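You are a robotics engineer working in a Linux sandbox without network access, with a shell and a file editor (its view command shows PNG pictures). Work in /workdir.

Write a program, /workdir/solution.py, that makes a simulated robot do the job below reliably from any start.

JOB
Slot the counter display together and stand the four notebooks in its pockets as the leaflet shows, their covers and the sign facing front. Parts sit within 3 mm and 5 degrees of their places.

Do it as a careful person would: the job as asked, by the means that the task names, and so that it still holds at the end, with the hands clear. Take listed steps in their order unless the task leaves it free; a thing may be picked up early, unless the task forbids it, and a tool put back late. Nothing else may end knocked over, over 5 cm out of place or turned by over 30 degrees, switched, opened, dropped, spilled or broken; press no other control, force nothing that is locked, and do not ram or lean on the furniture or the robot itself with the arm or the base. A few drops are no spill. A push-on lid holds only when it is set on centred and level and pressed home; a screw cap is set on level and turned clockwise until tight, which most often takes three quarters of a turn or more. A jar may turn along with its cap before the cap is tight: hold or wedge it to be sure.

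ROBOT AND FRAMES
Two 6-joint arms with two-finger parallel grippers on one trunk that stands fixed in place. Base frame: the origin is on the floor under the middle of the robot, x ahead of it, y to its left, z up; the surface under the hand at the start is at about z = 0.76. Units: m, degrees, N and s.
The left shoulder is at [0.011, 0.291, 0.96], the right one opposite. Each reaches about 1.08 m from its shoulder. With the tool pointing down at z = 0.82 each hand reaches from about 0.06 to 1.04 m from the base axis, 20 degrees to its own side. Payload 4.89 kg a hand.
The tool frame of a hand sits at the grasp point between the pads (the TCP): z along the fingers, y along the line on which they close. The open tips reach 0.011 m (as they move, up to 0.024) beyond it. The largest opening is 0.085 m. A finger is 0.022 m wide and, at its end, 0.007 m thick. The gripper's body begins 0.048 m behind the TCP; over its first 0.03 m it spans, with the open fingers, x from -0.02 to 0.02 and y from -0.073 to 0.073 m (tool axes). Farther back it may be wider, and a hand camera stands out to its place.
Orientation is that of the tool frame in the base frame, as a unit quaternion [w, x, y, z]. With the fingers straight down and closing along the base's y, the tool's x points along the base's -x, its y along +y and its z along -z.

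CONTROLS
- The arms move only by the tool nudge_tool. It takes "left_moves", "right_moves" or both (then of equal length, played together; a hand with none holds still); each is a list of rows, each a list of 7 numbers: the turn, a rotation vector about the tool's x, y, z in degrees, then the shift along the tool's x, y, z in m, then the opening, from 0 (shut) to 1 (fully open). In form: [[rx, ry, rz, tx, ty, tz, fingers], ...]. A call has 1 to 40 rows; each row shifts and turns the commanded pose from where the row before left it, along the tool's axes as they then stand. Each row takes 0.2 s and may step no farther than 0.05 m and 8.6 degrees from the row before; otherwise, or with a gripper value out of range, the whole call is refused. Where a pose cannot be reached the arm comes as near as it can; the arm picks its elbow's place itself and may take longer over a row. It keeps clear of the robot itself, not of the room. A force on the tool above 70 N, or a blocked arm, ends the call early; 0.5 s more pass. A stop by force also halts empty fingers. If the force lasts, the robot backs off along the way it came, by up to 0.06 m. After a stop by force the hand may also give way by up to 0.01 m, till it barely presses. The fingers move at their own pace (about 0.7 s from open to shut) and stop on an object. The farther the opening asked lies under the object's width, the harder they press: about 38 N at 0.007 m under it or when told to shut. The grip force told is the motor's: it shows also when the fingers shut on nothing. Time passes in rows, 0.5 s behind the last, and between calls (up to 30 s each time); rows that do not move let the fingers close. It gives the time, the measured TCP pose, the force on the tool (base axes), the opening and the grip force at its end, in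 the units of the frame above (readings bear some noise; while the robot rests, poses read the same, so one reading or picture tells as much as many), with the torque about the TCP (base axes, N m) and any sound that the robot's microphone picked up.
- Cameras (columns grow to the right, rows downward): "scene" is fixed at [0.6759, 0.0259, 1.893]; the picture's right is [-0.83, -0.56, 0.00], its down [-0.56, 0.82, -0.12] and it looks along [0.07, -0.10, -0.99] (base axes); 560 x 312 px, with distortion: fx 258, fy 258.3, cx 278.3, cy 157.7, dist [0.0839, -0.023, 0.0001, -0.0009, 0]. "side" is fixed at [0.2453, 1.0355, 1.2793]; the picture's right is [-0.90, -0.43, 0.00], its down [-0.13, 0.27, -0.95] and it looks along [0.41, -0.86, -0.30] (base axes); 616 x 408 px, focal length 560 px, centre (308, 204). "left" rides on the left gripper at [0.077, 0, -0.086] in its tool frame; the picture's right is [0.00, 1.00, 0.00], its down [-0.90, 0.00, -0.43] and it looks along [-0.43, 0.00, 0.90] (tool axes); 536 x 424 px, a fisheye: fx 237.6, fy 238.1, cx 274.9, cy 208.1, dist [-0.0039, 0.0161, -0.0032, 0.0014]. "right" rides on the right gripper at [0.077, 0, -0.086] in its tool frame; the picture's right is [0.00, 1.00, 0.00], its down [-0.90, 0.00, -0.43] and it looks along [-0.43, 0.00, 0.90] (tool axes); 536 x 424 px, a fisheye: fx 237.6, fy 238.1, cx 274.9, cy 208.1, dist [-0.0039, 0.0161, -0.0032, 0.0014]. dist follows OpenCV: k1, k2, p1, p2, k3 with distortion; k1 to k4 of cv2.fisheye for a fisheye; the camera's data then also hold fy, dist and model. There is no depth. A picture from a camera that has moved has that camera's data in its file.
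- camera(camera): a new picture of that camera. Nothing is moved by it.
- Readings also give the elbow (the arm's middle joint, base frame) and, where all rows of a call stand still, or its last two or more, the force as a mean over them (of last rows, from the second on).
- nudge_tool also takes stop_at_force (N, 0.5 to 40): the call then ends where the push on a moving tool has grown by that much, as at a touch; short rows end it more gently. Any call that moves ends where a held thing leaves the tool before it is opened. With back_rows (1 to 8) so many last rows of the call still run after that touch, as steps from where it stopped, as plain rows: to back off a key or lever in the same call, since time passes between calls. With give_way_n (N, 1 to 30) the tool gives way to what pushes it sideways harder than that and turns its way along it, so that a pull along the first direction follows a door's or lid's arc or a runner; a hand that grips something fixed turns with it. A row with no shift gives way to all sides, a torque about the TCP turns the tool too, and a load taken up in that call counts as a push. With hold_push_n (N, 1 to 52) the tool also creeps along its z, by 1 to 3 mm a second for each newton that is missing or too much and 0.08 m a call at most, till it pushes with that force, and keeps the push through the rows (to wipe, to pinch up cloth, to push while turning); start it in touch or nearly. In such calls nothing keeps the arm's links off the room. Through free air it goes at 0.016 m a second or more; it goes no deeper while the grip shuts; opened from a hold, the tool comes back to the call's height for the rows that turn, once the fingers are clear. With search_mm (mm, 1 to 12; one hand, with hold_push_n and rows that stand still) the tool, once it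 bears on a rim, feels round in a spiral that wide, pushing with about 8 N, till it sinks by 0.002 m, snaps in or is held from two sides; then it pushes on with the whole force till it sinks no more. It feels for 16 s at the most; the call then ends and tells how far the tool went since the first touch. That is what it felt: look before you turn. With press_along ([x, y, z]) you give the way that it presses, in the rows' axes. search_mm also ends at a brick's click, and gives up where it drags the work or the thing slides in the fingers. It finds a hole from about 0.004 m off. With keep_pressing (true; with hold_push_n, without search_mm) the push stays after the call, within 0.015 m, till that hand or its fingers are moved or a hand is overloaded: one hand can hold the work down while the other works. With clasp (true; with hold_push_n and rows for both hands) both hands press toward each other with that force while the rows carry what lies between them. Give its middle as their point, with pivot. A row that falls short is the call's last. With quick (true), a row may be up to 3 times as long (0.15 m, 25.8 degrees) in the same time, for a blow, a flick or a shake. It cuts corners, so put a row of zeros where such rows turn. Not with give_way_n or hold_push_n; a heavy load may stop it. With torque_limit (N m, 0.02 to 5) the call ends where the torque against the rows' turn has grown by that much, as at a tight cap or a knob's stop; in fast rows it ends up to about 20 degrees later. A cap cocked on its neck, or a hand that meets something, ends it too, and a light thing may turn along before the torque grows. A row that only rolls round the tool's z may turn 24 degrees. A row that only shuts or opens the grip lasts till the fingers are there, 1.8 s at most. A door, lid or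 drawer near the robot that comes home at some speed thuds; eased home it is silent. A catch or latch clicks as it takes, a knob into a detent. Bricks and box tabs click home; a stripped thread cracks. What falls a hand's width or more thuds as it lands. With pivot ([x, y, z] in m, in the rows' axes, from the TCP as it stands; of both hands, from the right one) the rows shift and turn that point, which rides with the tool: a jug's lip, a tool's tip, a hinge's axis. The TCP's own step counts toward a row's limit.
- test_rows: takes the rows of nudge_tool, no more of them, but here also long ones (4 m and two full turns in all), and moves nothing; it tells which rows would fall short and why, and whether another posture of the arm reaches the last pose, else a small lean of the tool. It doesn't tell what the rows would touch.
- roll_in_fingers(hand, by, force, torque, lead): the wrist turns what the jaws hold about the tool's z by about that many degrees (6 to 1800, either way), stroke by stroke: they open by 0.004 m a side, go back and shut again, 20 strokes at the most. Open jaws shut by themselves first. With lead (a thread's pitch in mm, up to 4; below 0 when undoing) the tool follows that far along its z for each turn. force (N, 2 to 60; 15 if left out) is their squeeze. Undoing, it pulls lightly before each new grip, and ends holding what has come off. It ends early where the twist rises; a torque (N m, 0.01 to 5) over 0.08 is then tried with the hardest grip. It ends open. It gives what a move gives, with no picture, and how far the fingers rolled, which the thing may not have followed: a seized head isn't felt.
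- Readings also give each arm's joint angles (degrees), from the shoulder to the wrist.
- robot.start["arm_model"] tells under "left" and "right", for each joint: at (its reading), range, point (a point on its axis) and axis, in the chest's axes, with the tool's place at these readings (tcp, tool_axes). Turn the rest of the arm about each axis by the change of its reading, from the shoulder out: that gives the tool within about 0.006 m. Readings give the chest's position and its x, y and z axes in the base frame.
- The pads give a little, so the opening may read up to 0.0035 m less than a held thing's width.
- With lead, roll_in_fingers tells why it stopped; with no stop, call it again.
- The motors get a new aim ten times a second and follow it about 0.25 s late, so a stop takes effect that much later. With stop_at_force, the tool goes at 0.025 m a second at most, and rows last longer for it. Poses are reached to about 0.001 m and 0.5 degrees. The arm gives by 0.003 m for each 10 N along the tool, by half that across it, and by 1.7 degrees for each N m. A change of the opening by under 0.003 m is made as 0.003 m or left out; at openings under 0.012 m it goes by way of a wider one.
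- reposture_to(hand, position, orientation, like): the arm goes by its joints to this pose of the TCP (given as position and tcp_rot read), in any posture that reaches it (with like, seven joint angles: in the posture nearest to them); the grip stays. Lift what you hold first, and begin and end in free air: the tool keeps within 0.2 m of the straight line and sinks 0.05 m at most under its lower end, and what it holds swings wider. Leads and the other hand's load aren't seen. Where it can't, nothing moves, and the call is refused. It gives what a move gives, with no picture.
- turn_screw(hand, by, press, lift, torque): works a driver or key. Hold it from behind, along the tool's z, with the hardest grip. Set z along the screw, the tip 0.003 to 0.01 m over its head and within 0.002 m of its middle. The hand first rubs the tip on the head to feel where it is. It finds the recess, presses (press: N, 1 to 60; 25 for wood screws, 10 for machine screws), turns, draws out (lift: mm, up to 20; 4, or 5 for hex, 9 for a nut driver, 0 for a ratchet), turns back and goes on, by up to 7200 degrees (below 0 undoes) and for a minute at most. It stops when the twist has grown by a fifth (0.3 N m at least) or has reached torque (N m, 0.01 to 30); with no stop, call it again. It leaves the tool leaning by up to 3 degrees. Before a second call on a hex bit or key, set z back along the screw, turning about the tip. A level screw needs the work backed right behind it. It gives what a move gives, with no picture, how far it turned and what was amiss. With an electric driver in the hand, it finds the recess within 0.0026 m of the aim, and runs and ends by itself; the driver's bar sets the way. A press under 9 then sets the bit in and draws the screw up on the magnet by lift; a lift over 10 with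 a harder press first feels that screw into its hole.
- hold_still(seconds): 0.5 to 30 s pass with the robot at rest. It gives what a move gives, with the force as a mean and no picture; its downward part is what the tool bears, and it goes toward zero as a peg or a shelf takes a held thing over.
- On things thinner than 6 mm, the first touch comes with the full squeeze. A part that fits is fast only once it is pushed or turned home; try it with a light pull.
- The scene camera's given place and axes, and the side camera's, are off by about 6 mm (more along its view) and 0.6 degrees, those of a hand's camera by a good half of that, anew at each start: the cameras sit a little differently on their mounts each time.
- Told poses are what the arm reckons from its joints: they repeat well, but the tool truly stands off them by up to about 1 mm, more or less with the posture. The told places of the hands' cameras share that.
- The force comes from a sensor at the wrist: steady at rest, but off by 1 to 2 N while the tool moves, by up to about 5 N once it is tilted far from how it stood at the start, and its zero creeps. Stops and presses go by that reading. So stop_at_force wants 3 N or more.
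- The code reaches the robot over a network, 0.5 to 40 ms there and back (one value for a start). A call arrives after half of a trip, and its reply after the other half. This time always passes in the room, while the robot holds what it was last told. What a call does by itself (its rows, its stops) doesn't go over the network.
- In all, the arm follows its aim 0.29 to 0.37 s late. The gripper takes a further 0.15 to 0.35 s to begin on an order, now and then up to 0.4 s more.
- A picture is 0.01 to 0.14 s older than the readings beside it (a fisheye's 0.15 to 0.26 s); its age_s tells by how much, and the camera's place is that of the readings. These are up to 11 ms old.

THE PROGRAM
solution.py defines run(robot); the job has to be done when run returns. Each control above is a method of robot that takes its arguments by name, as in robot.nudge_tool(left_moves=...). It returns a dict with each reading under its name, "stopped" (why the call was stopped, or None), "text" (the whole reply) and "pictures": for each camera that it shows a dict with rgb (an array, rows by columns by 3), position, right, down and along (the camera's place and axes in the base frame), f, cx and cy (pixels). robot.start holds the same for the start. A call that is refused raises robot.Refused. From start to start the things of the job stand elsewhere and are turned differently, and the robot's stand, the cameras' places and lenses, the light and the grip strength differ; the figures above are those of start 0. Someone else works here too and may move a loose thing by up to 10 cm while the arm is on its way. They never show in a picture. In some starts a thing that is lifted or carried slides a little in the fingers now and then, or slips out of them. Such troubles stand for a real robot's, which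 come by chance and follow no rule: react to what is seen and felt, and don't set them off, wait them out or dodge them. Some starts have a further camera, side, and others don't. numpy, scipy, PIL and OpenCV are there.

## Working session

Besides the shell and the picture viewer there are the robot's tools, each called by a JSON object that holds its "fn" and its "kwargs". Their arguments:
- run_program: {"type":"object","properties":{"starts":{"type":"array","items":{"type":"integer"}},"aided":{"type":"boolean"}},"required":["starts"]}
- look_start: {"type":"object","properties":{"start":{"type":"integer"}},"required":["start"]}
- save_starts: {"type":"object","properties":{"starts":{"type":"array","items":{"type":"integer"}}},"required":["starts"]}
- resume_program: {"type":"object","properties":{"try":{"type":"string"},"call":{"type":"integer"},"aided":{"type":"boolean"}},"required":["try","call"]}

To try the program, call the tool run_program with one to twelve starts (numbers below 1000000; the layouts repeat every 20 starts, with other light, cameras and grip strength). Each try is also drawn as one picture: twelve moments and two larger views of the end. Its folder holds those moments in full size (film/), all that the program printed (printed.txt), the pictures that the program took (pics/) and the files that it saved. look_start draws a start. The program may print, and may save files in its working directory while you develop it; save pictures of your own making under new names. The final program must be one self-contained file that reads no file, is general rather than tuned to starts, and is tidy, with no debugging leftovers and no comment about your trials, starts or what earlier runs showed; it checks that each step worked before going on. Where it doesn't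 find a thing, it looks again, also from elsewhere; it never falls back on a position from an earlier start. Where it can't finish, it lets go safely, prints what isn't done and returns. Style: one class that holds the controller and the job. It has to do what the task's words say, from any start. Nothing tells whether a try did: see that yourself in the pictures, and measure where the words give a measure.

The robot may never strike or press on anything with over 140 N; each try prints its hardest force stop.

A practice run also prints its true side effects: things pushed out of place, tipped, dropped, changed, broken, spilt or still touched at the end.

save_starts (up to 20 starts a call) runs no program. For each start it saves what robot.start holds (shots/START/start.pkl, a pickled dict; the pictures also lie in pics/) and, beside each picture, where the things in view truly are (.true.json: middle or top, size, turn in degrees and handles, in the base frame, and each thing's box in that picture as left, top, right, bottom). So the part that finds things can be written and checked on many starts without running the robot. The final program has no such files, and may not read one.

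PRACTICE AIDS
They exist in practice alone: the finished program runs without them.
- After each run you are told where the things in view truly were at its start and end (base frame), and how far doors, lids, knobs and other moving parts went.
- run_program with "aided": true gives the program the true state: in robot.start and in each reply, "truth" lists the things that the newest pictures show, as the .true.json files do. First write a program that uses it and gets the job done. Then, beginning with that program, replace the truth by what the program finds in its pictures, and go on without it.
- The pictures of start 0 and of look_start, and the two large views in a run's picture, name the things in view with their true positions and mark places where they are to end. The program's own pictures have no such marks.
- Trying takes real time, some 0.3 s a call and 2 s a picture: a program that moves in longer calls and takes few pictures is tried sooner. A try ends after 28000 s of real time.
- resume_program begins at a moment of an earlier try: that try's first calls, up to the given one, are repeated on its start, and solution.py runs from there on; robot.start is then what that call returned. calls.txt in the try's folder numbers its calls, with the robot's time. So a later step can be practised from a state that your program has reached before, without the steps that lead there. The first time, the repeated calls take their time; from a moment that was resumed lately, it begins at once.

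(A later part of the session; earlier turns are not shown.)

```bash
cd /workdir && cat src/z_dbg.py build.py dl.py ed.py
```

```text
# ================================================================ DEBUG APPENDIX (not in the final program)
import os, pickle, sys, time, traceback
np.set_printoptions(precision=2, suppress=True, linewidth=200)
LOG = []


def all_bodies(J):
    return [J.base] + J.racks + J.parts + [J.leaflet]


def all_seats(J):
    return [s for r in J.racks for s in r.seats] + [p.home for p in J.parts]


def dump_state(J):
    B, S = all_bodies(J), all_seats(J)
    idx = lambda L, x: next((i for i, y in enumerate(L) if y is x), None)
    return dict(bodies=[dict(pose=b.pose.copy(), on=idx(B, b.on), seat=idx(S, getattr(b, 'seat', None)), done=getattr(b, 'done', None)) for b in B],
                used=[idx(B, b) for b in J.bodies], table=J.table, aim=dict(J.aim), opening=dict(J.opening),
                held={h: v and dict(vars(v), part=idx(B, v.part)) for h, v in J.held.items()},
                mounts={h: m.pose.copy() for h, m in J.mounts.items()},
                reading={k: v for k, v in J.reading.items() if k not in ('pictures', 'truth')})


def load_state(J, d):
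    B, S = all_bodies(J), all_seats(J)
    for b, e in zip(B, d['bodies']):
        b.pose, b.on = e['pose'].copy(), None if e['on'] is None else B[e['on']]
        if e['done'] is not None:
            b.seat, b.done = None if e['seat'] is None else S[e['seat']], e['done']
    J.bodies = [B[i] for i in d['used']]
    J.table, J.aim, J.opening, J.reading = d['table'], dict(d['aim']), dict(d['opening']), d['reading']
    J.held = {h: v and Record(**dict(v, part=B[v['part']])) for h, v in d['held'].items()}
    for h in HANDS:
        J.mounts[h].pose = d['mounts'][h].copy()


def yaw_of(pose):
    return np.degrees(np.arctan2(pose[1, 0], pose[0, 0]))


def mmdeg(pose):
    s = to_step(pose)
    return '%s %s' % (s[:3] / MM, s[3:] / DEG)


class Spy:
    def __init__(self, robot):
        self.robot, self.start, self.Refused, self.n, self.truth, self.t = robot, robot.start, robot.Refused, 0, None, 0
        self.known = {}

    def __getattr__(self, name):
        def call(**k):
            r = getattr(self.robot, name)(**k)
            self.n += 1
            self.t = r.get('time', self.t)
            if r.get('truth'):
                self.truth = r['truth']
                for t in self.truth:
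                    if 'holder' in t['name'] or 'base' in t['name']:
                        old = self.known.get(t['name'], t)
                        if np.linalg.norm(np.subtract(t['centre'], old['centre'])) > 0.0035 or abs(t['yaw'] - old['yaw']) > 1.5:
                            LOG.append('[%3d %4.0fs] ### MOVED %s %s %s -> %s %s' % (self.n, self.t, t['name'], old['centre'], old['yaw'], t['centre'], t['yaw']))
                            print(LOG[-1])
                    self.known[t['name']] = t
            return r
        return call


class Debug(DisplayBuilder):
    depth, npic, ncase = 0, 0, 0

    def log(self, *a):
        line = '[%3d %4.0fs] ' % (self.robot.n, self.robot.t) + ' '.join(map(str, a))
        LOG.append(line)
        if '!!!' in line or line.endswith('END'):
            print(line[:200], flush=True)

    def case(self, kind, state, **more):
        if hasattr(self, "run_dir"):
            return
        self.ncase += 1
        pickle.dump(dict(kind=kind, before=state, after=dump_state(self), **more), open('case_%03d_%s.pkl' % (self.ncase, kind), 'wb'))

    def look(self, hand):
        view = super().look(hand)
        self.npic += 1
        view.index = self.npic
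        lens = dict(view.lens, rgb=cv2.imencode('.png', view.lens['rgb'])[1])
        pickle.dump(dict(lens=lens, hand=hand, balls=view.balls, truth=self.robot.truth), open('view_%03d.pkl' % self.npic, 'wb'))
        return view

    def send(self, paths, **options):
        r = super().send(paths, **options)
        for hand, poses in paths.items():
            e = inverse(poses[-1]) @ self.tool(hand)
            d, a = apart(poses[-1], self.tool(hand))
            lines = [l for l in self.reading['text'].split('\n') if l.split(':')[0] not in self.reading and l.strip()]
            if (r and not (options.get('stop_at_force') and 'changed by' in r and (self.held[hand] or not self.opening[hand]))) or (not r and (d > 2.5 * MM or a > 0.8)) or lines:
                self.log('  send', hand, len(poses), {k: v for k, v in options.items() if k != 'press_along'}, 'err', mmdeg(e), 'F', self.force(hand), 'gap %.1f' % (self.gap(hand) / MM), (r or '')[:110], [l[:200] for l in lines if not r or r not in l])
        return r

    def versus(self, body):
        if not self.robot.truth:
            return ''
        key = body.name.replace('rack', 'holder').split()
        c = carry(body.pose, (body.shape.low + body.shape.high) / 2)
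        T = [t for t in self.robot.truth if key[-1] in t['name'] and (key[0] in t['name'] or key[-1] == 'cheek') and ('holder' in t['name']) == ('holder' in key)]
        if not T:
            return ''
        t = min(T, key=lambda t: np.linalg.norm(c - t['centre']))
        return 'vs truth %s yaw %.1f tilt %s' % ((c - t['centre']) / MM, (yaw_of(body.pose) - t['yaw'] + 45) % 90 - 45, t.get('tilt'))

    def find(self, views, body, near=None):
        s = dump_state(self)
        r = super().find(views, body, near)
        self.case('find', s, views=[v.index for v in views], body=body.name, near=near)
        self.log('find', body.name, 'score %.2f' % r, body.pose[:3, 3] / MM, '%.1f' % yaw_of(body.pose), self.versus(body), 'case', self.ncase)
        return r

    def locate(self, views, body):
        s, p = dump_state(self), body.pose
        r = super().locate(views, body)
        self.case('locate', s, views=[v.index for v in views], body=body.name)
        m = family(body, self.bodies)
        self.log('locate', body.name, r, 'agree', agreement(views, m, self.bodies, np.eye(4)[None])[:, 0], 'sup', np.array([b.support for b in m]), 'moved', mmdeg(inverse(p) @ body.pose), self.versus(body), 'case', self.ncase)
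        return r

    def calibrate(self, hand):
        s, n = dump_state(self), self.npic
        try:
            return super().calibrate(hand)
        finally:
            self.case('calibrate', s, views=list(range(n + 1, self.npic + 1)), hand=hand)
            self.log('calibrate', hand, mmdeg(self.mounts[hand].pose), 'base', self.base.pose[:3, 3] / MM, 'sup %.2f' % self.base.support, self.versus(self.base), 'case', self.ncase)

    def measure_hold(self, hand, seat):
        s, n, hold = dump_state(self), self.npic, self.held[hand]
        p, b = hold.pose, seat.on.pose
        try:
            super().measure_hold(hand, seat)
        finally:
            self.case('hold', s, views=list(range(n + 1, self.npic + 1)), hand=hand, seat=[i for i, x in enumerate(all_seats(self)) if x is seat][0])
            part = hold.part
            self.log('hold', part.name, 'vs seat', mmdeg(inverse(seat.on.pose @ seat.pose) @ part.pose), '| in hand', mmdeg(inverse(p) @ hold.pose), '| holder', mmdeg(inverse(b) @ seat.on.pose), 'sup %.2f %.2f' % (part.support, seat.on.support), 'case', self.ncase)

    def lower(self, hand, seat, level, force):
        f, part = self.force(hand), self.held[hand].part
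        super().lower(hand, seat, level, force)
        self.log('lower', force, 'vs seat', mmdeg(inverse(seat.on.pose @ seat.pose) @ part.pose), 'dF', self.force(hand) - f)

    def pressing_way(self, hand, part, corner, rise):
        w = super().pressing_way(hand, part, corner, rise)
        joints, ease = solve_joints(self.arms[hand], w)
        self.log('way', hand, part.name, 'z', w[2][:3, 2], 'y', w[2][:3, 1], 'tip', carry(inverse(self.base.pose) @ w[2], (0, 0, finger_tip(0))) / MM, 'room', self.clearances(hand, joints, 0.0, self.robot_balls(OTHER[hand]), part).min(1) / MM)
        return w

    def press(self, tools, force):
        r = super().press(tools, force)
        self.log('press', force, r, *['%s %.1f d %s F %s' % (h, (inverse(t) @ self.tool(h))[2, 3] / t[2, 2] / MM, (self.tool(h) - t)[:2, 3] / MM, self.force(h)) for h, t in tools.items()], (self.reading['stopped'] or '')[:34])
        return r

    def seated(self, views, part):
        s = dump_state(self)
        r = super().seated(views, part)
        self.case('seated', s, views=[v.index for v in views], body=part.name)
        self.log('seated', part.name, r, mmdeg(inverse(part.seat.on.pose @ part.seat.pose) @ part.pose), 'sup %.2f' % part.support, self.versus(part), 'case', self.ncase)
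        return r

    def finals(self, word):
        self.robot.camera(camera='scene')
        T = self.robot.truth or []
        T = T + [t for k, t in self.robot.known.items() if all(u['name'] != k for u in T)]
        B = [t for t in T if t['name'] == 'display base']
        for p in self.parts if B else []:
            home = shift(*B[0]['centre'][:2], TABLE) @ turn('z', B[0]['yaw'] + 90) @ p.home.pose
            c = carry(home, (p.shape.low + p.shape.high) / 2)
            t = min(T, key=lambda t: np.linalg.norm(c - t['centre']) + (p.name.split()[-1] not in t['name']))
            self.log(word, p.name, (t['centre'] - c) / MM, 'tilt', t.get('tilt'), t['foot_top_z'])

    def settle(self):
        pickle.dump(dump_state(self), open('state_%03d.pkl' % self.robot.n, 'wb'))
        self.log('=== SETTLE')
        self.finals('before')
        super().settle()

    def get_past(self, hand, seat):
        r = super().get_past(hand, seat)
        self.log('!!! get_past', r)
        return r

    def grip(self, part, seat):
        hand = super().grip(part, seat)
        g = self.held[hand].grasp
        self.log('grip', hand, 'x %d z %d lean %d flip %d' % (g[0, 3] / MM, (g[2, 3] - part.shape.high[2]) / MM, round(np.degrees(np.arctan2(g[0, 2], -g[2, 2]))), g[1, 1] < 0), 'gap %.1f force %s' % (self.gap(hand) / MM, self.reading[hand + '_grasp_force']))
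        return hand

    def move(self, part, seat):
        pickle.dump(dump_state(self), open('state_%03d.pkl' % self.robot.n, 'wb'))
        plan = self.plan_grasp(part, seat)
        g = getattr(plan, 'grasp', np.eye(4))
        self.log('=== MOVE', part.name, 'to', seat.on.name, getattr(plan, 'hand', None), 'x %d z %d lean %d flip %d cost %.2f' % (g[0, 3] / MM, (g[2, 3] - part.shape.high[2]) / MM, round(np.degrees(np.arctan2(g[0, 2], -g[2, 2]))), g[1, 1] < 0, plan.cost))
        try:
            return super().move(part, seat)
        except Exception as e:
            self.log('!!! FAIL', repr(e))
            raise


def guarded(J):
    try:
        J.work()
    except Exception:
        J.log(traceback.format_exc())
    pickle.dump(dump_state(J), open('state_end.pkl', 'wb'))
    try:
        J.finals('final')
    except Exception:
        print(traceback.format_exc())
    J.log('END')
    sys.stdout.flush()
    open('log.txt', 'w').write('\n'.join(LOG) + '\n')


def run(robot):
    pickle.dump({k: v for k, v in robot.start.items()}, open('start.pkl', 'wb'))
    guarded(Debug(Spy(robot)))


def resumed(robot, run, state):
    start = pickle.load(open('/workdir/runs/%s/start.pkl' % run, 'rb'))
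    spy = Spy(robot)
    spy.start = start
    J = Debug(spy)
    pickle.dump(start, open('start.pkl', 'wb'))
    d = pickle.load(open('/workdir/runs/%s/%s' % (run, state), 'rb'))
    load_state(J, d.get('after', d))
    if state.startswith('state_') and state[6:9].isdigit():
        spy.n = int(state[6:9])
    return J
import sys,glob,pickle,os
core=''.join(open(f).read() for f in sorted(glob.glob('/workdir/src/[a-y]_*.py')))
if len(sys.argv)>1 and sys.argv[1]=='final': out=core
else:
    out=core+open('/workdir/src/z_dbg.py').read()
    if len(sys.argv)>1 and sys.argv[1]=='resume':
        run=os.path.basename(sorted(glob.glob('/workdir/runs/%s*'%sys.argv[2]))[-1])
        out+='\n\ndef run(robot):\n    J = resumed(robot, %r, %r)\n    J.prepare = lambda: None\n    guarded(J)\n'%(run,'state_%03d.pkl'%int(sys.argv[3]))
        print(run)
    elif len(sys.argv)>1: out+='\n\n'+open(sys.argv[1]).read()
compile(out,'solution.py','exec'); open('/workdir/solution.py','w').write(out); print(len(out.splitlines()),'lines')
import sys, pickle, glob, numpy as np, cv2, importlib.util
spec = importlib.util.spec_from_file_location('sol', '/workdir/solution.py'); S = importlib.util.module_from_spec(spec); spec.loader.exec_module(S)
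def load(prefix, state='state_end.pkl'):
    run = sorted(glob.glob('/workdir/runs/%s' % prefix) or glob.glob('/workdir/runs/%s*' % prefix))[-1]
    class R: pass
    r = R(); r.start = pickle.load(open(run + '/start.pkl', 'rb')); r.Refused = KeyError; r.n = r.t = 0; r.truth = None
    J = S.Debug(r); J.run_dir = run
    d = pickle.load(open(run + '/' + state, 'rb'))
    S.load_state(J, d.get('before', d))
    return J, d
def view(J, index):
    d = pickle.load(open('%s/view_%03d.pkl' % (J.run_dir, index), 'rb'))
    lens = dict(d['lens'], rgb=cv2.imdecode(d['lens']['rgb'], 1))
    v = S.make_view(lens, J.mounts[d['hand']], d['balls']); v.truth = d['truth']; v.index = index
    return v
def sub(f,*pairs):
    s=open(f).read()
    for a,b in pairs:
        assert s.count(a)==1,(s.count(a),a)
        s=s.replace(a,b)
    open(f,'w').write(s)
def cut(f,start,end,new):
    s=open(f).read(); i=s.index(start); j=s.index(end,i) if end else len(s)
    open(f,'w').write(s[:i]+new+s[j:])
A,B,C,D,E,Z=['/workdir/src/'+n for n in ('a_geo.py','b_robot.py','c_vis.py','d_ctl.py','e_job.py','z_dbg.py')]
```

```bash
cd /workdir && cat src/c_vis.py; cat x21.py x23.py; cat t_plan.py
```

```text
# ---------------------------------------------------------------- pictures

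def project(lens, points):
    """Pixels of points given in the axes of a fisheye camera."""
    radius = np.hypot(points[..., 0], points[..., 1]) + 1e-12
    angle = np.arctan2(radius, points[..., 2])
    square, k = angle * angle, lens["dist"]
    scale = angle * (1 + square * (k[0] + square * (k[1] + square * (k[2] + square * k[3])))) / radius
    return np.stack([lens["f"] * points[..., 0] * scale + lens["cx"],
                     lens["fy"] * points[..., 1] * scale + lens["cy"]], -1)


def in_picture(lens, pixels):
    rows, columns = lens["rgb"].shape[:2]
    x, y = pixels[..., 0], pixels[..., 1]
    return ((x > 4) & (x < columns - 5) & (y > 4) & (y < rows - 5)
            & (np.hypot(x - lens["cx"], y - lens["cy"]) < 1.07 * lens["f"]))


def hidden(eye, points, bodies, balls):
    """Which points the bodies or the balls hide from the eye."""
    covered = np.zeros(len(points), bool)
    for body in bodies:
        local = inverse(body.pose)
        start = carry(local, eye)
        rays = carry(local, points) - start
        rays[np.abs(rays) < 1e-9] = 1e-9
        for block in body.shape.solids:
            near, far = (block.low + CELL - start) / rays, (block.high - CELL - start) / rays
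            enter = np.maximum(np.minimum(near, far).max(1), 0)
            leave = np.minimum(np.maximum(near, far).min(1), 1)
            hit = np.nonzero(enter < leave)[0]
            if block.field is not None and len(hit):
                along = enter[hit, None] + (leave - enter)[hit, None] * np.linspace(0, 1, 24)
                depth = outline_distance(block, start[0] + along * rays[hit, :1],
                                         start[2] + along * rays[hit, 2:])
                hit = hit[(depth < -1.5 * CELL).any(1)]
            covered[hit] = True
    centres, radii = balls[:, :3] - eye, balls[:, 3]
    square = np.sum(centres ** 2, 1) - radii ** 2
    centres, square = centres[square > 0], square[square > 0]
    free = np.nonzero(~covered)[0]
    lengths = np.linalg.norm(points[free] - eye, axis=1)
    along = unit(points[free] - eye) @ centres.T
    covered[free] = ((along > np.sqrt(square)) & (along < lengths[:, None])).any(1)
    return covered


# Hue (degrees) and saturation ranges after white balance.
TINTS = {"wood": (33, 15, 0.26, 0.68), "orange": (30, 14, 0.68, 1.1), "blue": (229, 20, 0.24, 1.1),
         "green": (126, 30, 0.24, 1.1), "purple": (317, 18, 0.32, 1.1), "red": (355, 14, 0.45, 1.1),
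         "white": (0, 200, -0.1, 0.23)}
BINS = 8
GAMMA = 1.3


def warmth(balanced, pale):
    """How clearly each pixel is warmer than the pale pixels far around it, from 0 to 1."""
    red, green, blue = cv2.split(cv2.GaussianBlur(balanced, (0, 0), 1.3))
    level = np.clip(128 + 1000 * (red - blue) / (green + 0.01), 0, 255)
    neutral = 255 * (np.indices(pale[::8, ::8].shape).sum(0) % 2)
    usual = cv2.medianBlur(np.where(pale[::8, ::8], level[::8, ::8], neutral).astype(np.uint8), 27)
    return np.clip((level - cv2.resize(np.clip(usual, 90, 145), level.shape[::-1]) - 13) / 20, 0, 1)


def tint_maps(rgb):
    """How well each pixel matches each of the kit's colours."""
    smooth = cv2.GaussianBlur(rgb.astype(np.float32), (0, 0), 0.6)
    _, saturation, value = cv2.split(cv2.cvtColor(smooth, cv2.COLOR_RGB2HSV))
    pale = (saturation < 0.25) & (value < 248)
    pale &= value >= 0.7 * np.percentile(value[pale], 95)
    white = np.median(smooth[pale], 0)
    hue, saturation, value = cv2.split(cv2.cvtColor(smooth / white, cv2.COLOR_RGB2HSV))
    maps = {}
    for name, (centre, width, least, most) in TINTS.items():
        off = np.abs((hue - centre + 180) % 360 - 180)
        floor = 0.35 if least < 0 else 0.12
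        terms = ((width - off) / 6, (saturation - least) / 0.08, (most - saturation) / 0.08,
                 (value - floor) / 0.1)
        maps[name] = np.prod([np.clip(0.5 + term, 0, 1) for term in terms], 0)
    maps["cream"] = maps["white"] * warmth(smooth / white, maps["white"] > 0.8)
    maps["any"] = np.full_like(value, 0.5)
    return maps


def ridge_maps(rgb):
    """Edge strength from 0 to 1 for each direction: sharp, and widened for coarse searches."""
    smooth = cv2.GaussianBlur(rgb.astype(np.float32), (0, 0), 0.7)
    gx, gy = (cv2.Sobel(smooth, cv2.CV_32F, *order) / 8 for order in ((1, 0), (0, 1)))
    total = np.sqrt(np.sum(gx * gx + gy * gy, 2)) + 1e-6
    sharp = []
    for angle in np.arange(BINS) * np.pi / BINS:
        across = np.linalg.norm(gx * np.float32(np.cos(angle)) + gy * np.float32(np.sin(angle)), axis=2)
        sharp.append(total ** 2 / (total ** 2 + 60) * (across / total) ** 6)
    wide = [cv2.GaussianBlur(cv2.dilate(layer, np.ones((3, 3))), (0, 0), 1.5) for layer in sharp]
    return np.stack(sharp), np.stack(wide)


def camera_pose(picture):
    u, _, v = np.linalg.svd(np.array([picture[key] for key in ("right", "down", "along")]).T)
    return frame(picture["position"], u @ v)


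def make_view(picture, mount, balls):
    tints = tint_maps(picture["rgb"])
    return Record(lens=picture, told=camera_pose(picture), mount=mount, slack=np.eye(4), balls=balls,
                  image=picture["rgb"].astype(np.float32), names=list(tints),
                  tints=np.stack(list(tints.values())), ridges=ridge_maps(picture["rgb"]))


def eye_of(view):
    return view.told @ view.mount.pose @ view.slack


def family(body, bodies):
    return [body] + [other for other in bodies if other.on is body]


def relocate(body, pose, bodies):
    """Put a body, with all that stands on it, at a pose."""
    change = pose @ inverse(body.pose)
    for member in family(body, bodies):
        member.pose = change @ member.pose


def seen_edges(view, body, bodies, limit=None):
    """Visible edge samples of a body: points, pixels, normals in the picture, and weights."""
    edges = body.shape.edges
    edges = edges[::1 + len(edges) // limit] if limit else edges
    eye = eye_of(view)
    points = carry(body.pose, edges[:, 0])
    way, first, second = (edges[:, i] @ body.pose[:3, :3].T for i in (1, 2, 3))
    toward = unit(eye[:3, 3] - points)
    facing = np.stack([np.sum(first * toward, 1), np.sum(second * toward, 1)])
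    outline = facing.min(0) < 0
    pixels = project(view.lens, carry(inverse(eye), points))
    along = project(view.lens, carry(inverse(eye), points + MM * way)) - pixels
    length = np.linalg.norm(along, axis=1)
    distinct = facing[1] > -0.3 if body.shape.two_tone else outline | (facing.min(0) > 0.35)
    keep = (facing.max(0) > 0) & distinct & (length > 0.2) & in_picture(view.lens, pixels)
    keep[keep] = ~hidden(eye[:3, 3], points[keep], bodies, view.balls)
    normals = unit(along)[:, ::-1] * (1, -1)
    weights = np.where(outline | body.shape.two_tone, 1.0, 0.5) * np.minimum(length, 1.5)
    return points[keep], pixels[keep], normals[keep], weights[keep]


def vagueness(view, body, bodies):
    """How uncertain a view would leave the place of a plate's foot within its plane (mm a pixel)."""
    points, pixels, normals, weights = seen_edges(view, body, bodies)
    steps = np.diag(spread(1, 1))[[0, 2, 4]]
    changes = inverse(eye_of(view)) @ body.pose @ to_pose(steps) @ inverse(body.pose)
    slopes = np.sum((project(view.lens, carry(changes, points)) - pixels) * normals, 2)
    return np.sqrt(np.trace(inverse((slopes * weights) @ slopes.T + 0.1 * np.eye(3))))


def seen_skin(view, body, bodies, limit):
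    """Visible samples of a body's faces, with their colours and how squarely they show."""
    eye = eye_of(view)
    points = carry(body.pose, body.shape.skin[:, 0])
    normals = body.shape.skin[:, 1] @ body.pose[:3, :3].T
    facing = np.sum(normals * unit(eye[:3, 3] - points), 1)
    keep = np.nonzero((facing > 0.05) & ((points[:, 2] > TABLE + 3 * MM) | (normals[:, 2] > 0.7)))[0]
    stride = max(1.0, len(keep) / limit)
    keep = np.random.default_rng(0).permutation(keep)[:limit]
    keep = keep[~hidden(eye[:3, 3], points[keep], bodies, view.balls)]
    keep = keep[in_picture(view.lens, project(view.lens, carry(inverse(eye), points[keep])))]
    return points[keep], body.shape.colours[keep], facing[keep] * stride


def look_up(view, maps, layers, points, changes):
    """Values of the maps at points, for each change of their pose."""
    pixels = project(view.lens, carry(inverse(eye_of(view)) @ changes, points))
    column = np.clip(pixels[..., 0] + 0.5, 0, maps.shape[2] - 1).astype(int)
    row = np.clip(pixels[..., 1] + 0.5, 0, maps.shape[1] - 1).astype(int)
    return maps[layers, row, column]


def agreement(views, members, bodies, changes, coarse=False):
    """How well colours and edges match, from 0 to 1, if the members are moved by each change."""
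    sums = np.zeros((2, len(changes)))
    totals = np.full((2, 1), 1e-6)
    limit = (500 if coarse else 1600) // len(members)
    for view in views:
        for body in members:
            points, colours, weights = seen_skin(view, body, bodies, limit // 2)
            layers = np.array([view.names.index(colour) for colour in colours], int)
            sums[0] += look_up(view, view.tints, layers, points, changes) @ weights
            totals[0] += weights.sum()
            points, _, normals, weights = seen_edges(view, body, bodies, limit)
            weights = weights * (1 + len(body.shape.edges) // limit)
            layers = np.round(np.arctan2(normals[:, 1], normals[:, 0]) / np.pi * BINS).astype(int)
            sums[1] += look_up(view, view.ridges[coarse], layers % BINS, points, changes) @ weights
            totals[1] += weights.sum()
    return sums / (totals + 10)


def search(views, body, bodies, steps, pivot=np.eye(4), coarse=False):
    """Move a body by the best of the steps (about a pivot in its frame); give the score."""
    centre = body.pose @ pivot
    changes = centre @ to_pose(steps) @ inverse(centre)
    scores = agreement(views, family(body, bodies), bodies, changes, coarse).mean(0)
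    relocate(body, changes[scores.argmax()] @ body.pose, bodies)
    return scores.max()


def match_edges(view, body, bodies, reach):
    """Edge samples of a body with the places where the picture shows them."""
    points, pixels, normals, weights = seen_edges(view, body, bodies)
    if not len(points):
        return points, pixels, normals, weights, 0.0
    offsets = around(reach + 1, 0.25)
    lines = pixels[:, None] + offsets[:, None] * normals[:, None]
    profile = 0
    for aside in (-1, 0, 1):
        where = (lines + aside * normals[:, None, ::-1] * (1, -1)).astype(np.float32)
        profile = profile + cv2.remap(view.image, where[..., 0], where[..., 1], cv2.INTER_CUBIC) / 3
    profile = 255 * (np.maximum(profile, 0) / 255) ** GAMMA
    slope = np.linalg.norm(profile[:, 4:] - profile[:, :-4], axis=2)
    offsets = offsets[2:-2]
    peaks = (slope[:, 1:-1] >= slope[:, :-2]) & (slope[:, 1:-1] > slope[:, 2:])
    merit = peaks * np.sqrt(slope[:, 1:-1]) * np.exp(-(offsets[1:-1] / reach) ** 2)
    best, rows = merit.argmax(1) + 1, np.arange(len(points))
    before, peak, after = (slope[rows, best + k] for k in (-1, 0, 1))
    found = offsets[best] + 0.125 * (before - after) / np.minimum(before - 2 * peak + after, -1e-6)
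    strength = (merit.max(1) > 0) * peak ** 2 / (peak ** 2 + 100)
    return points, pixels + found[:, None] * normals, normals, weights * strength, weights.sum()


def refine(views, measured, bodies, free, reaches=(3, 2, 1.5, 1.5)):
    """Fit poses to the edges of the measured bodies.

    free lists (thing, spread, expected pose): a thing is a body (its pose is relative to what
    it stands on), a view (its camera's slack) or a camera mount. Each measured body is given
    its support, the share of its visible edges that the pictures bear out."""
    column = {id(thing): 6 * i for i, (thing, _, _) in enumerate(free)}
    size = 6 * len(free)

    def rigid(gradient, points, pose):
        local, gradient = carry(inverse(pose), points), gradient @ pose[:3, :3]
        return np.hstack([gradient, np.cross(local, gradient)])

    def present(thing):
        if hasattr(thing, "slack"):
            return thing.slack
        return thing.pose if thing.on is None else inverse(thing.on.pose) @ thing.pose

    for reach in reaches:
        matches = []
        for view in views:
            for body in measured:
                points, *rest = match_edges(view, body, bodies, reach)
                matches.append((view, body, carry(inverse(body.pose), points), *rest))
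        for _ in range(3):
            normal, pull = np.zeros((size, size)), np.zeros(size)
            tally = {id(body): np.zeros(2) for body in measured}
            for view, body, local, found, normals, weights, total in matches:
                eye, points = eye_of(view), carry(body.pose, local)
                probes = carry(inverse(eye), points + 1e-5 * np.eye(4, 3, -1)[:, None])
                misses = np.sum((project(view.lens, probes) - found) * normals, 2)
                miss, gradient = misses[0], (misses[1:] - misses[0]).T / 1e-5
                jacobian = np.zeros((len(points), size))
                for thing, sign in ((body, 1), (body.on, 1), (view, -1), (view.mount, -1)):
                    if id(thing) in column:
                        at = column[id(thing)]
                        jacobian[:, at:at + 6] = sign * rigid(gradient, points,
                                                              thing.pose if sign > 0 else eye)
                trust = weights / (1 + (miss / (0.3 * reach)) ** 2)
                normal += jacobian.T @ (jacobian * trust[:, None])
                pull -= jacobian.T @ (miss * trust)
                tally[id(body)] += weights @ (np.abs(miss) < 0.8), total
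            for thing, sigma, expected in free:
                at = slice(column[id(thing)], column[id(thing)] + 6)
                normal[at, at] += np.diag(1 / sigma ** 2)
                pull[at] -= to_step(inverse(expected) @ present(thing)) / sigma ** 2
            for (thing, _, _), step in zip(free, np.linalg.solve(normal, pull).reshape(-1, 6)):
                if hasattr(thing, "slack"):
                    thing.slack = thing.slack @ to_pose(step)
                else:
                    relocate(thing, thing.pose @ to_pose(step), bodies)
    for body in measured:
        body.support = tally[id(body)][0] / (tally[id(body)][1] + 10)


FLAT_PLAY = spread((5, 1e-3, 5), (1e-3, 5, 1e-3))
FREE_PLAY = spread((5, 3, 5), (3, 5, 3))


def jitter(chance, play, count):
    """Random steps, each along some of the six freedoms."""
    return chance.normal(0, play, (count, 6)) * (chance.random((count, 6)) < 0.6)


def evidence(views, colour, bodies, points):
    """How the views speak for (up to 1) or against a stray thing of a colour at each point.

    The colour tells little where a known body that has it as well lies behind the point."""
    alike = [body for body in bodies if "cream" in body.shape.colours
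             or np.mean(body.shape.colours == colour) > 0.05]
    total, count = np.zeros(len(points)), np.zeros(len(points))
    for view in views:
        eye = eye_of(view)
        layer = view.names.index("cream" if colour == "white" else colour)
        tint = look_up(view, view.tints, layer, points, STILL)[0]
        seen = in_picture(view.lens, project(view.lens, carry(inverse(eye), points)))
        seen[seen] = ~hidden(eye[:3, 3], points[seen], bodies, view.balls)
        tinted = seen & (tint > 0.2)
        backed = np.zeros(len(points))
        for aside in np.r_[np.eye(2), -np.eye(2)] @ eye[:3, :2].T * 3 * MM:
            backed[tinted] += hidden(eye[:3, 3], 4 * (points[tinted] + aside) - 3 * eye[:3, 3], alike, NOWHERE)
        total += seen * (np.where(backed > 0, 0.15, 1) * tint - (1 - tint))
        count += seen
    inside = np.min([body_clearance(np.insert(points, 3, 0, 1)[:, None], body) for body in bodies], 0) < -MM
    return np.where(inside, -1, total / np.maximum(count, 2.5))


def likely_poses(views, part, bodies, spot):
    """Distinct poses near a spot on the table in which a part fills what shows in its colour.

    Gives a rating, the pose and its play, for poses flat on the table and for others."""
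    step, size = 7 * MM, np.array([87, 87, 42])
    corner = spot + (-0.3, -0.3, part.thickness / 2 - step)
    cells = lattice(*map(np.arange, size))
    inner = np.all((cells > 0) & (cells < size - 1), 1)
    points = corner + step * cells
    volume = np.full(len(cells), -1.0)
    volume[inner] = evidence(views, part.colour, bodies, points[inner])
    chance = np.random.default_rng(0)
    middle = (part.shape.low + part.shape.high) / 2
    plate = chance.permutation(part.shape.skin[part.shape.skin[:, 1, 1] > 0.5, 0])[:120] * (1, 0, 1) - middle

    def rate(poses):
        index = np.clip(np.rint((carry(poses, plate) - corner) / step), 0, size - 1).astype(int)
        return volume.reshape(size)[tuple(np.moveaxis(index, -1, 0))].mean(1)

    for play, number, count in ((FLAT_PLAY, 2000, 4), (FREE_PLAY, 6000, 8)):
        flat = play is FLAT_PLAY
        odds = (np.maximum(volume, 0) ** 2 + 1e-12) * ((cells[:, 2] == 1) | (not flat))
        yaws, spins, slopes, faces = chance.uniform(-1, 1, (4, number))
        slopes = np.where(faces > 0, 1, -1) * (np.pi / 2 if flat else np.arcsin(np.abs(slopes) ** 0.5))
        turns = Rotation.from_euler("ZXY", np.c_[np.pi * yaws, slopes, np.pi * spins]).as_rotvec()
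        poses = to_pose(np.c_[points[chance.choice(len(points), number, p=odds / odds.sum())], turns])
        scores = rate(poses)
        for scale in np.geomspace(6, 0.5, 80):
            trials = poses @ to_pose(jitter(chance, scale * play, len(poses)))
            ratings = rate(trials)
            poses = np.where((ratings > scores)[:, None, None], trials, poses)
            best = np.argsort(-np.maximum(ratings, scores))[:int(0.97 * len(poses))]
            poses, scores = poses[best], np.maximum(ratings, scores)[best]
        while len(poses) and count:
            yield scores[0], poses[0] @ frame(-middle), play
            distinct = np.linalg.norm(carry(poses, plate) - carry(poses[0], plate), axis=2).max(1) > 0.025
            poses, scores, count = poses[distinct], scores[distinct], count - 1


def print_match(views, part, bodies):
    """How much more than a plain face the printed patches of a part differ from its colour."""
    total = 0.0
    for view in views:
        eye = eye_of(view)
        for patch in part.shape.prints:
            points = carry(part.pose, patch)
            facing = np.sign(patch[0, 1]) * unit(eye[:3, 3] - points) @ part.pose[:3, 1]
            seen = (facing > 0.2) & in_picture(view.lens, project(view.lens, carry(inverse(eye), points)))
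            seen &= ~hidden(eye[:3, 3], points, bodies, view.balls)
            tint = look_up(view, view.tints, view.names.index(part.colour), points, STILL)[0]
            total += np.mean(seen * facing * (0.85 - tint))
    return total / len(views)
def poll(J, word, near, cam='right'):
    J.robot.camera(camera=cam)
    T = [t for t in J.robot.truth if word in t['name'] and 'holder' not in t['name']]
    t = min(T, key=lambda t: np.linalg.norm(np.subtract(t['centre'], near)))
    J.log('truth', t)
    return t

def run(robot):
    J = resumed(robot, '015_start1', 'state_047.pkl')
    try:
        hand = 'right'
        part = J.parts[0]
        J.bodies = [b for b in J.bodies if b is not part]
        J.opening[hand] = 0
        J.line(hand, shift(z=0.12) @ J.aim[hand])
        c = np.array([0.836, -0.24, 0.762])
        J.look_at(hand, c, DOWN, 0.25)
        t = poll(J, 'cheek', c)
        for gap, force, move in ((0, 5, shift(0.03, 0)), (0, 12, shift(-0.03, 0)), (0.05, 6, shift(0.0, 0.03)), (0.05, 6, turn('z', 30)), (0.05, 15, turn('z', -30))):
            c = np.array(t['centre'])
            tool = frame(c + (0, 0, 0.002 + finger_tip(gap))) @ DOWN
            J.travel(hand, shift(z=0.02) @ tool, gap)
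            r = J.line(hand, shift(z=-0.02) @ tool, 0.003, 0, stop_at_force=3)
            J.log('touch', mmdeg(inverse(tool) @ J.tool(hand)), J.force(hand), r)
            J.send(hand, [J.aim[hand]] * 5, hold_push_n=force)
            J.log('push', mmdeg(inverse(tool) @ J.tool(hand)), J.force(hand), J.gap(hand), J.reading['text'][-400:])
            p = frame(J.aim[hand][:3, 3])
            J.line(hand, p @ move @ inverse(p) @ J.aim[hand], 0.005, hold_push_n=force)
            J.log('drag', gap, force, mmdeg(move), '->', mmdeg(inverse(tool) @ J.tool(hand)), J.force(hand), J.reading[hand + '_wrist_torque'], J.gap(hand))
            J.line(hand, shift(z=0.04) @ J.aim[hand], 0.01)
            t = poll(J, 'cheek', c)
    except Exception:
        J.log(traceback.format_exc())
    print('\n'.join(l[:600] for l in LOG))
def survey_drop(J, part, spot):
    J.bodies = [b for b in J.bodies if b is not part]
    s, n = dump_state(J), J.npic
    for hand, yaw, lean in (('right', 0, 15), ('right', 80, -15), ('left', -80, -15), ('left', 0, -25)):
        J.park(OTHER[hand])
        J.look_at(hand, np.r_[spot[:2], TABLE + 0.05], turn('z', yaw) @ turn('y', lean) @ DOWN, 0.34)
    J.case('trace', s, views=list(range(n + 1, J.npic + 1)), body=part.name, spot=spot)
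    J.log('case', J.ncase, [t for t in J.robot.truth if part.name.split()[-1] in t['name'] and 'holder' not in t['name']])
    pickle.dump(dump_state(J), open('state_%03d.pkl' % J.robot.n, 'wb'))

def run(robot):
    pickle.dump({k: v for k, v in robot.start.items()}, open('start.pkl', 'wb'))
    J = Debug(Spy(robot))
    try:
        J.prepare()
        P = {p.name: p for p in J.parts}
        for name, x, y, yaw, tilt in (('green notebook', -0.24, -0.08, 10, 20), ('purple notebook', -0.24, -0.36, -10, -20), ('left cheek', 0.09, 0.0, 10, 15),
                                      ('low panel', -0.14, 0.06, 0, 15), ('medium panel', -0.3, 0.25, 10, -20)):
            part = P[name]
            hand = J.pick(part, part.home)
            goal = J.base.pose @ shift(x, y, 0.06) @ turn('z', yaw) @ frame(axes=part.home.pose[:3, :3]) @ turn('x', tilt)
            J.travel(hand, goal @ inverse(J.held[hand].pose))
            J.held[hand] = None
            J.set_fingers(hand, FULL_GAP)
            J.line(hand, shift(z=0.1) @ J.aim[hand])
            survey_drop(J, part, goal[:3, 3])
    except Exception:
        J.log(traceback.format_exc())
    open('log.txt', 'w').write('\n'.join(LOG) + '\n')
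    print('\n'.join(l[:600] for l in LOG if 'case' in l[:20] or 'Trace' in l))
import time,sys,glob
exec(''.join(open(f).read() for f in sorted(glob.glob('src/[a-e]_*.py')))+open('devlib.py').read())
class Fake:
    Refused=KeyError
    """kinematic stand-in"""
    def __init__(s,d): s.start=d; s.state=dict(d); s.rows=0; s.calls=0; s.J=None; s.minease=99; s.minroom=1
    def nudge_tool(s,**k):
        s.calls+=1; J=s.J
        for h in HANDS:
            if h+'_moves' in k:
                T=J.aim[h].copy()
                for r in k[h+'_moves']:
                    assert np.linalg.norm(r[:3])<8.6 and np.linalg.norm(r[3:6])<0.05,r
                    T=T@to_pose(np.r_[r[3:6],np.array(r[:3])*DEG]); s.rows+=1
                    q,e=solve_joints(J.arms[h],T[None]); s.minease=min(s.minease,e[0])
                s.state[h+'_position']=T[:3,3]; s.state[h+'_tcp_rot']=np.roll(Rotation.from_matrix(T[:3,:3]).as_quat(),1)
                a=np.array(s.state[h+'_joint angles'],float); a[J.arms[h].used]=q[0]/DEG; s.state[h+'_joint angles']=a
                s.state[h+'_finger_gap']=max(r[6]*FULL_GAP,s.thick)
        s.state['stopped']=None
        return dict(s.state)
class Blind(DisplayBuilder):
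    def look(s,h): return Record()
    def locate(s,v,b): return True
    def measure_hold(s,h,seat):
        o=OTHER[h]; s.vague=vagueness(s.imagine(o,s.tool(o)),s.held[h].part,s.bodies); s.seen=sum(seen_edges(s.imagine(o,s.tool(o)),b,s.bodies)[3].sum() for b in family(seat.on,s.bodies))
    def seated(s,v,p): return True
    def lower(s,h,seat,level,force): super().lower(h,seat,max(level,0),force)
    def press(s,tools,force): s.lines(tools); s.pr=''.join('%d'%np.degrees(np.arccos(-t[2,2]))+'°' for t in tools.values()); return 0
    def release(s,h,seat): s.robot.thick=0; super().release(h,seat)
    def pick(s,p,seat): s.robot.thick=p.thickness; return super().pick(p,seat)
def setup(i,cls=DisplayBuilder):
    d=load(f'shots/{i}/start.pkl'); F=Fake(d); J=cls(F); F.J=J; F.thick=0; R=true_racks(i)
    J.bodies=[J.base]+J.racks+J.parts
    for b in [J.base]+J.racks: relocate(b,R[b.name],J.bodies)
    return J
def desc(p,pl):
    g=pl.grasp
    return '%s%d,%d/%d%s c%.1f'%(pl.hand[0].upper(),g[0,3]/MM,(g[2,3]-p.shape.high[2])/MM,round(np.degrees(np.arctan2(g[0,2],-g[2,2]))),'f' if g[1,1]<0 else '',pl.cost)
if __name__=='__main__':
  for i in (map(int,sys.argv[1:]) if len(sys.argv)>1 else range(20)):
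    t=time.time(); J=setup(i,Blind); out=''
    try:
        for h in HANDS: J.line(h,shift(0.58,0.24*SIDE[h],1.15)@DOWN)
        for h in HANDS: J.park(h)
        for p in J.parts:
            d=J.plan_detour(p)
            if d.mover: out+=' [%s %s]'%(d.mover.name,desc(d.mover,J.plan_grasp(d.mover,d.seat))); J.move(d.mover,d.seat)
            out+=' '+desc(p,J.plan_grasp(p,p.home))+'|'
            J.move(p,p.home); out+=J.pr if p.home.corners else ''
        for p in J.panels[2::-1]: J.press_home(p); out+=' '+J.pr
        for h in HANDS: J.park(h)
    except (RuntimeError,LookupError) as ex: out+=' FAIL %s %s'%(p.name,ex)
    print(i,J.base.pose[:2,3],out,'calls',J.robot.calls,'rows',J.robot.rows,'ease %.0f'%J.robot.minease,'%.0fs'%(time.time()-t))
```

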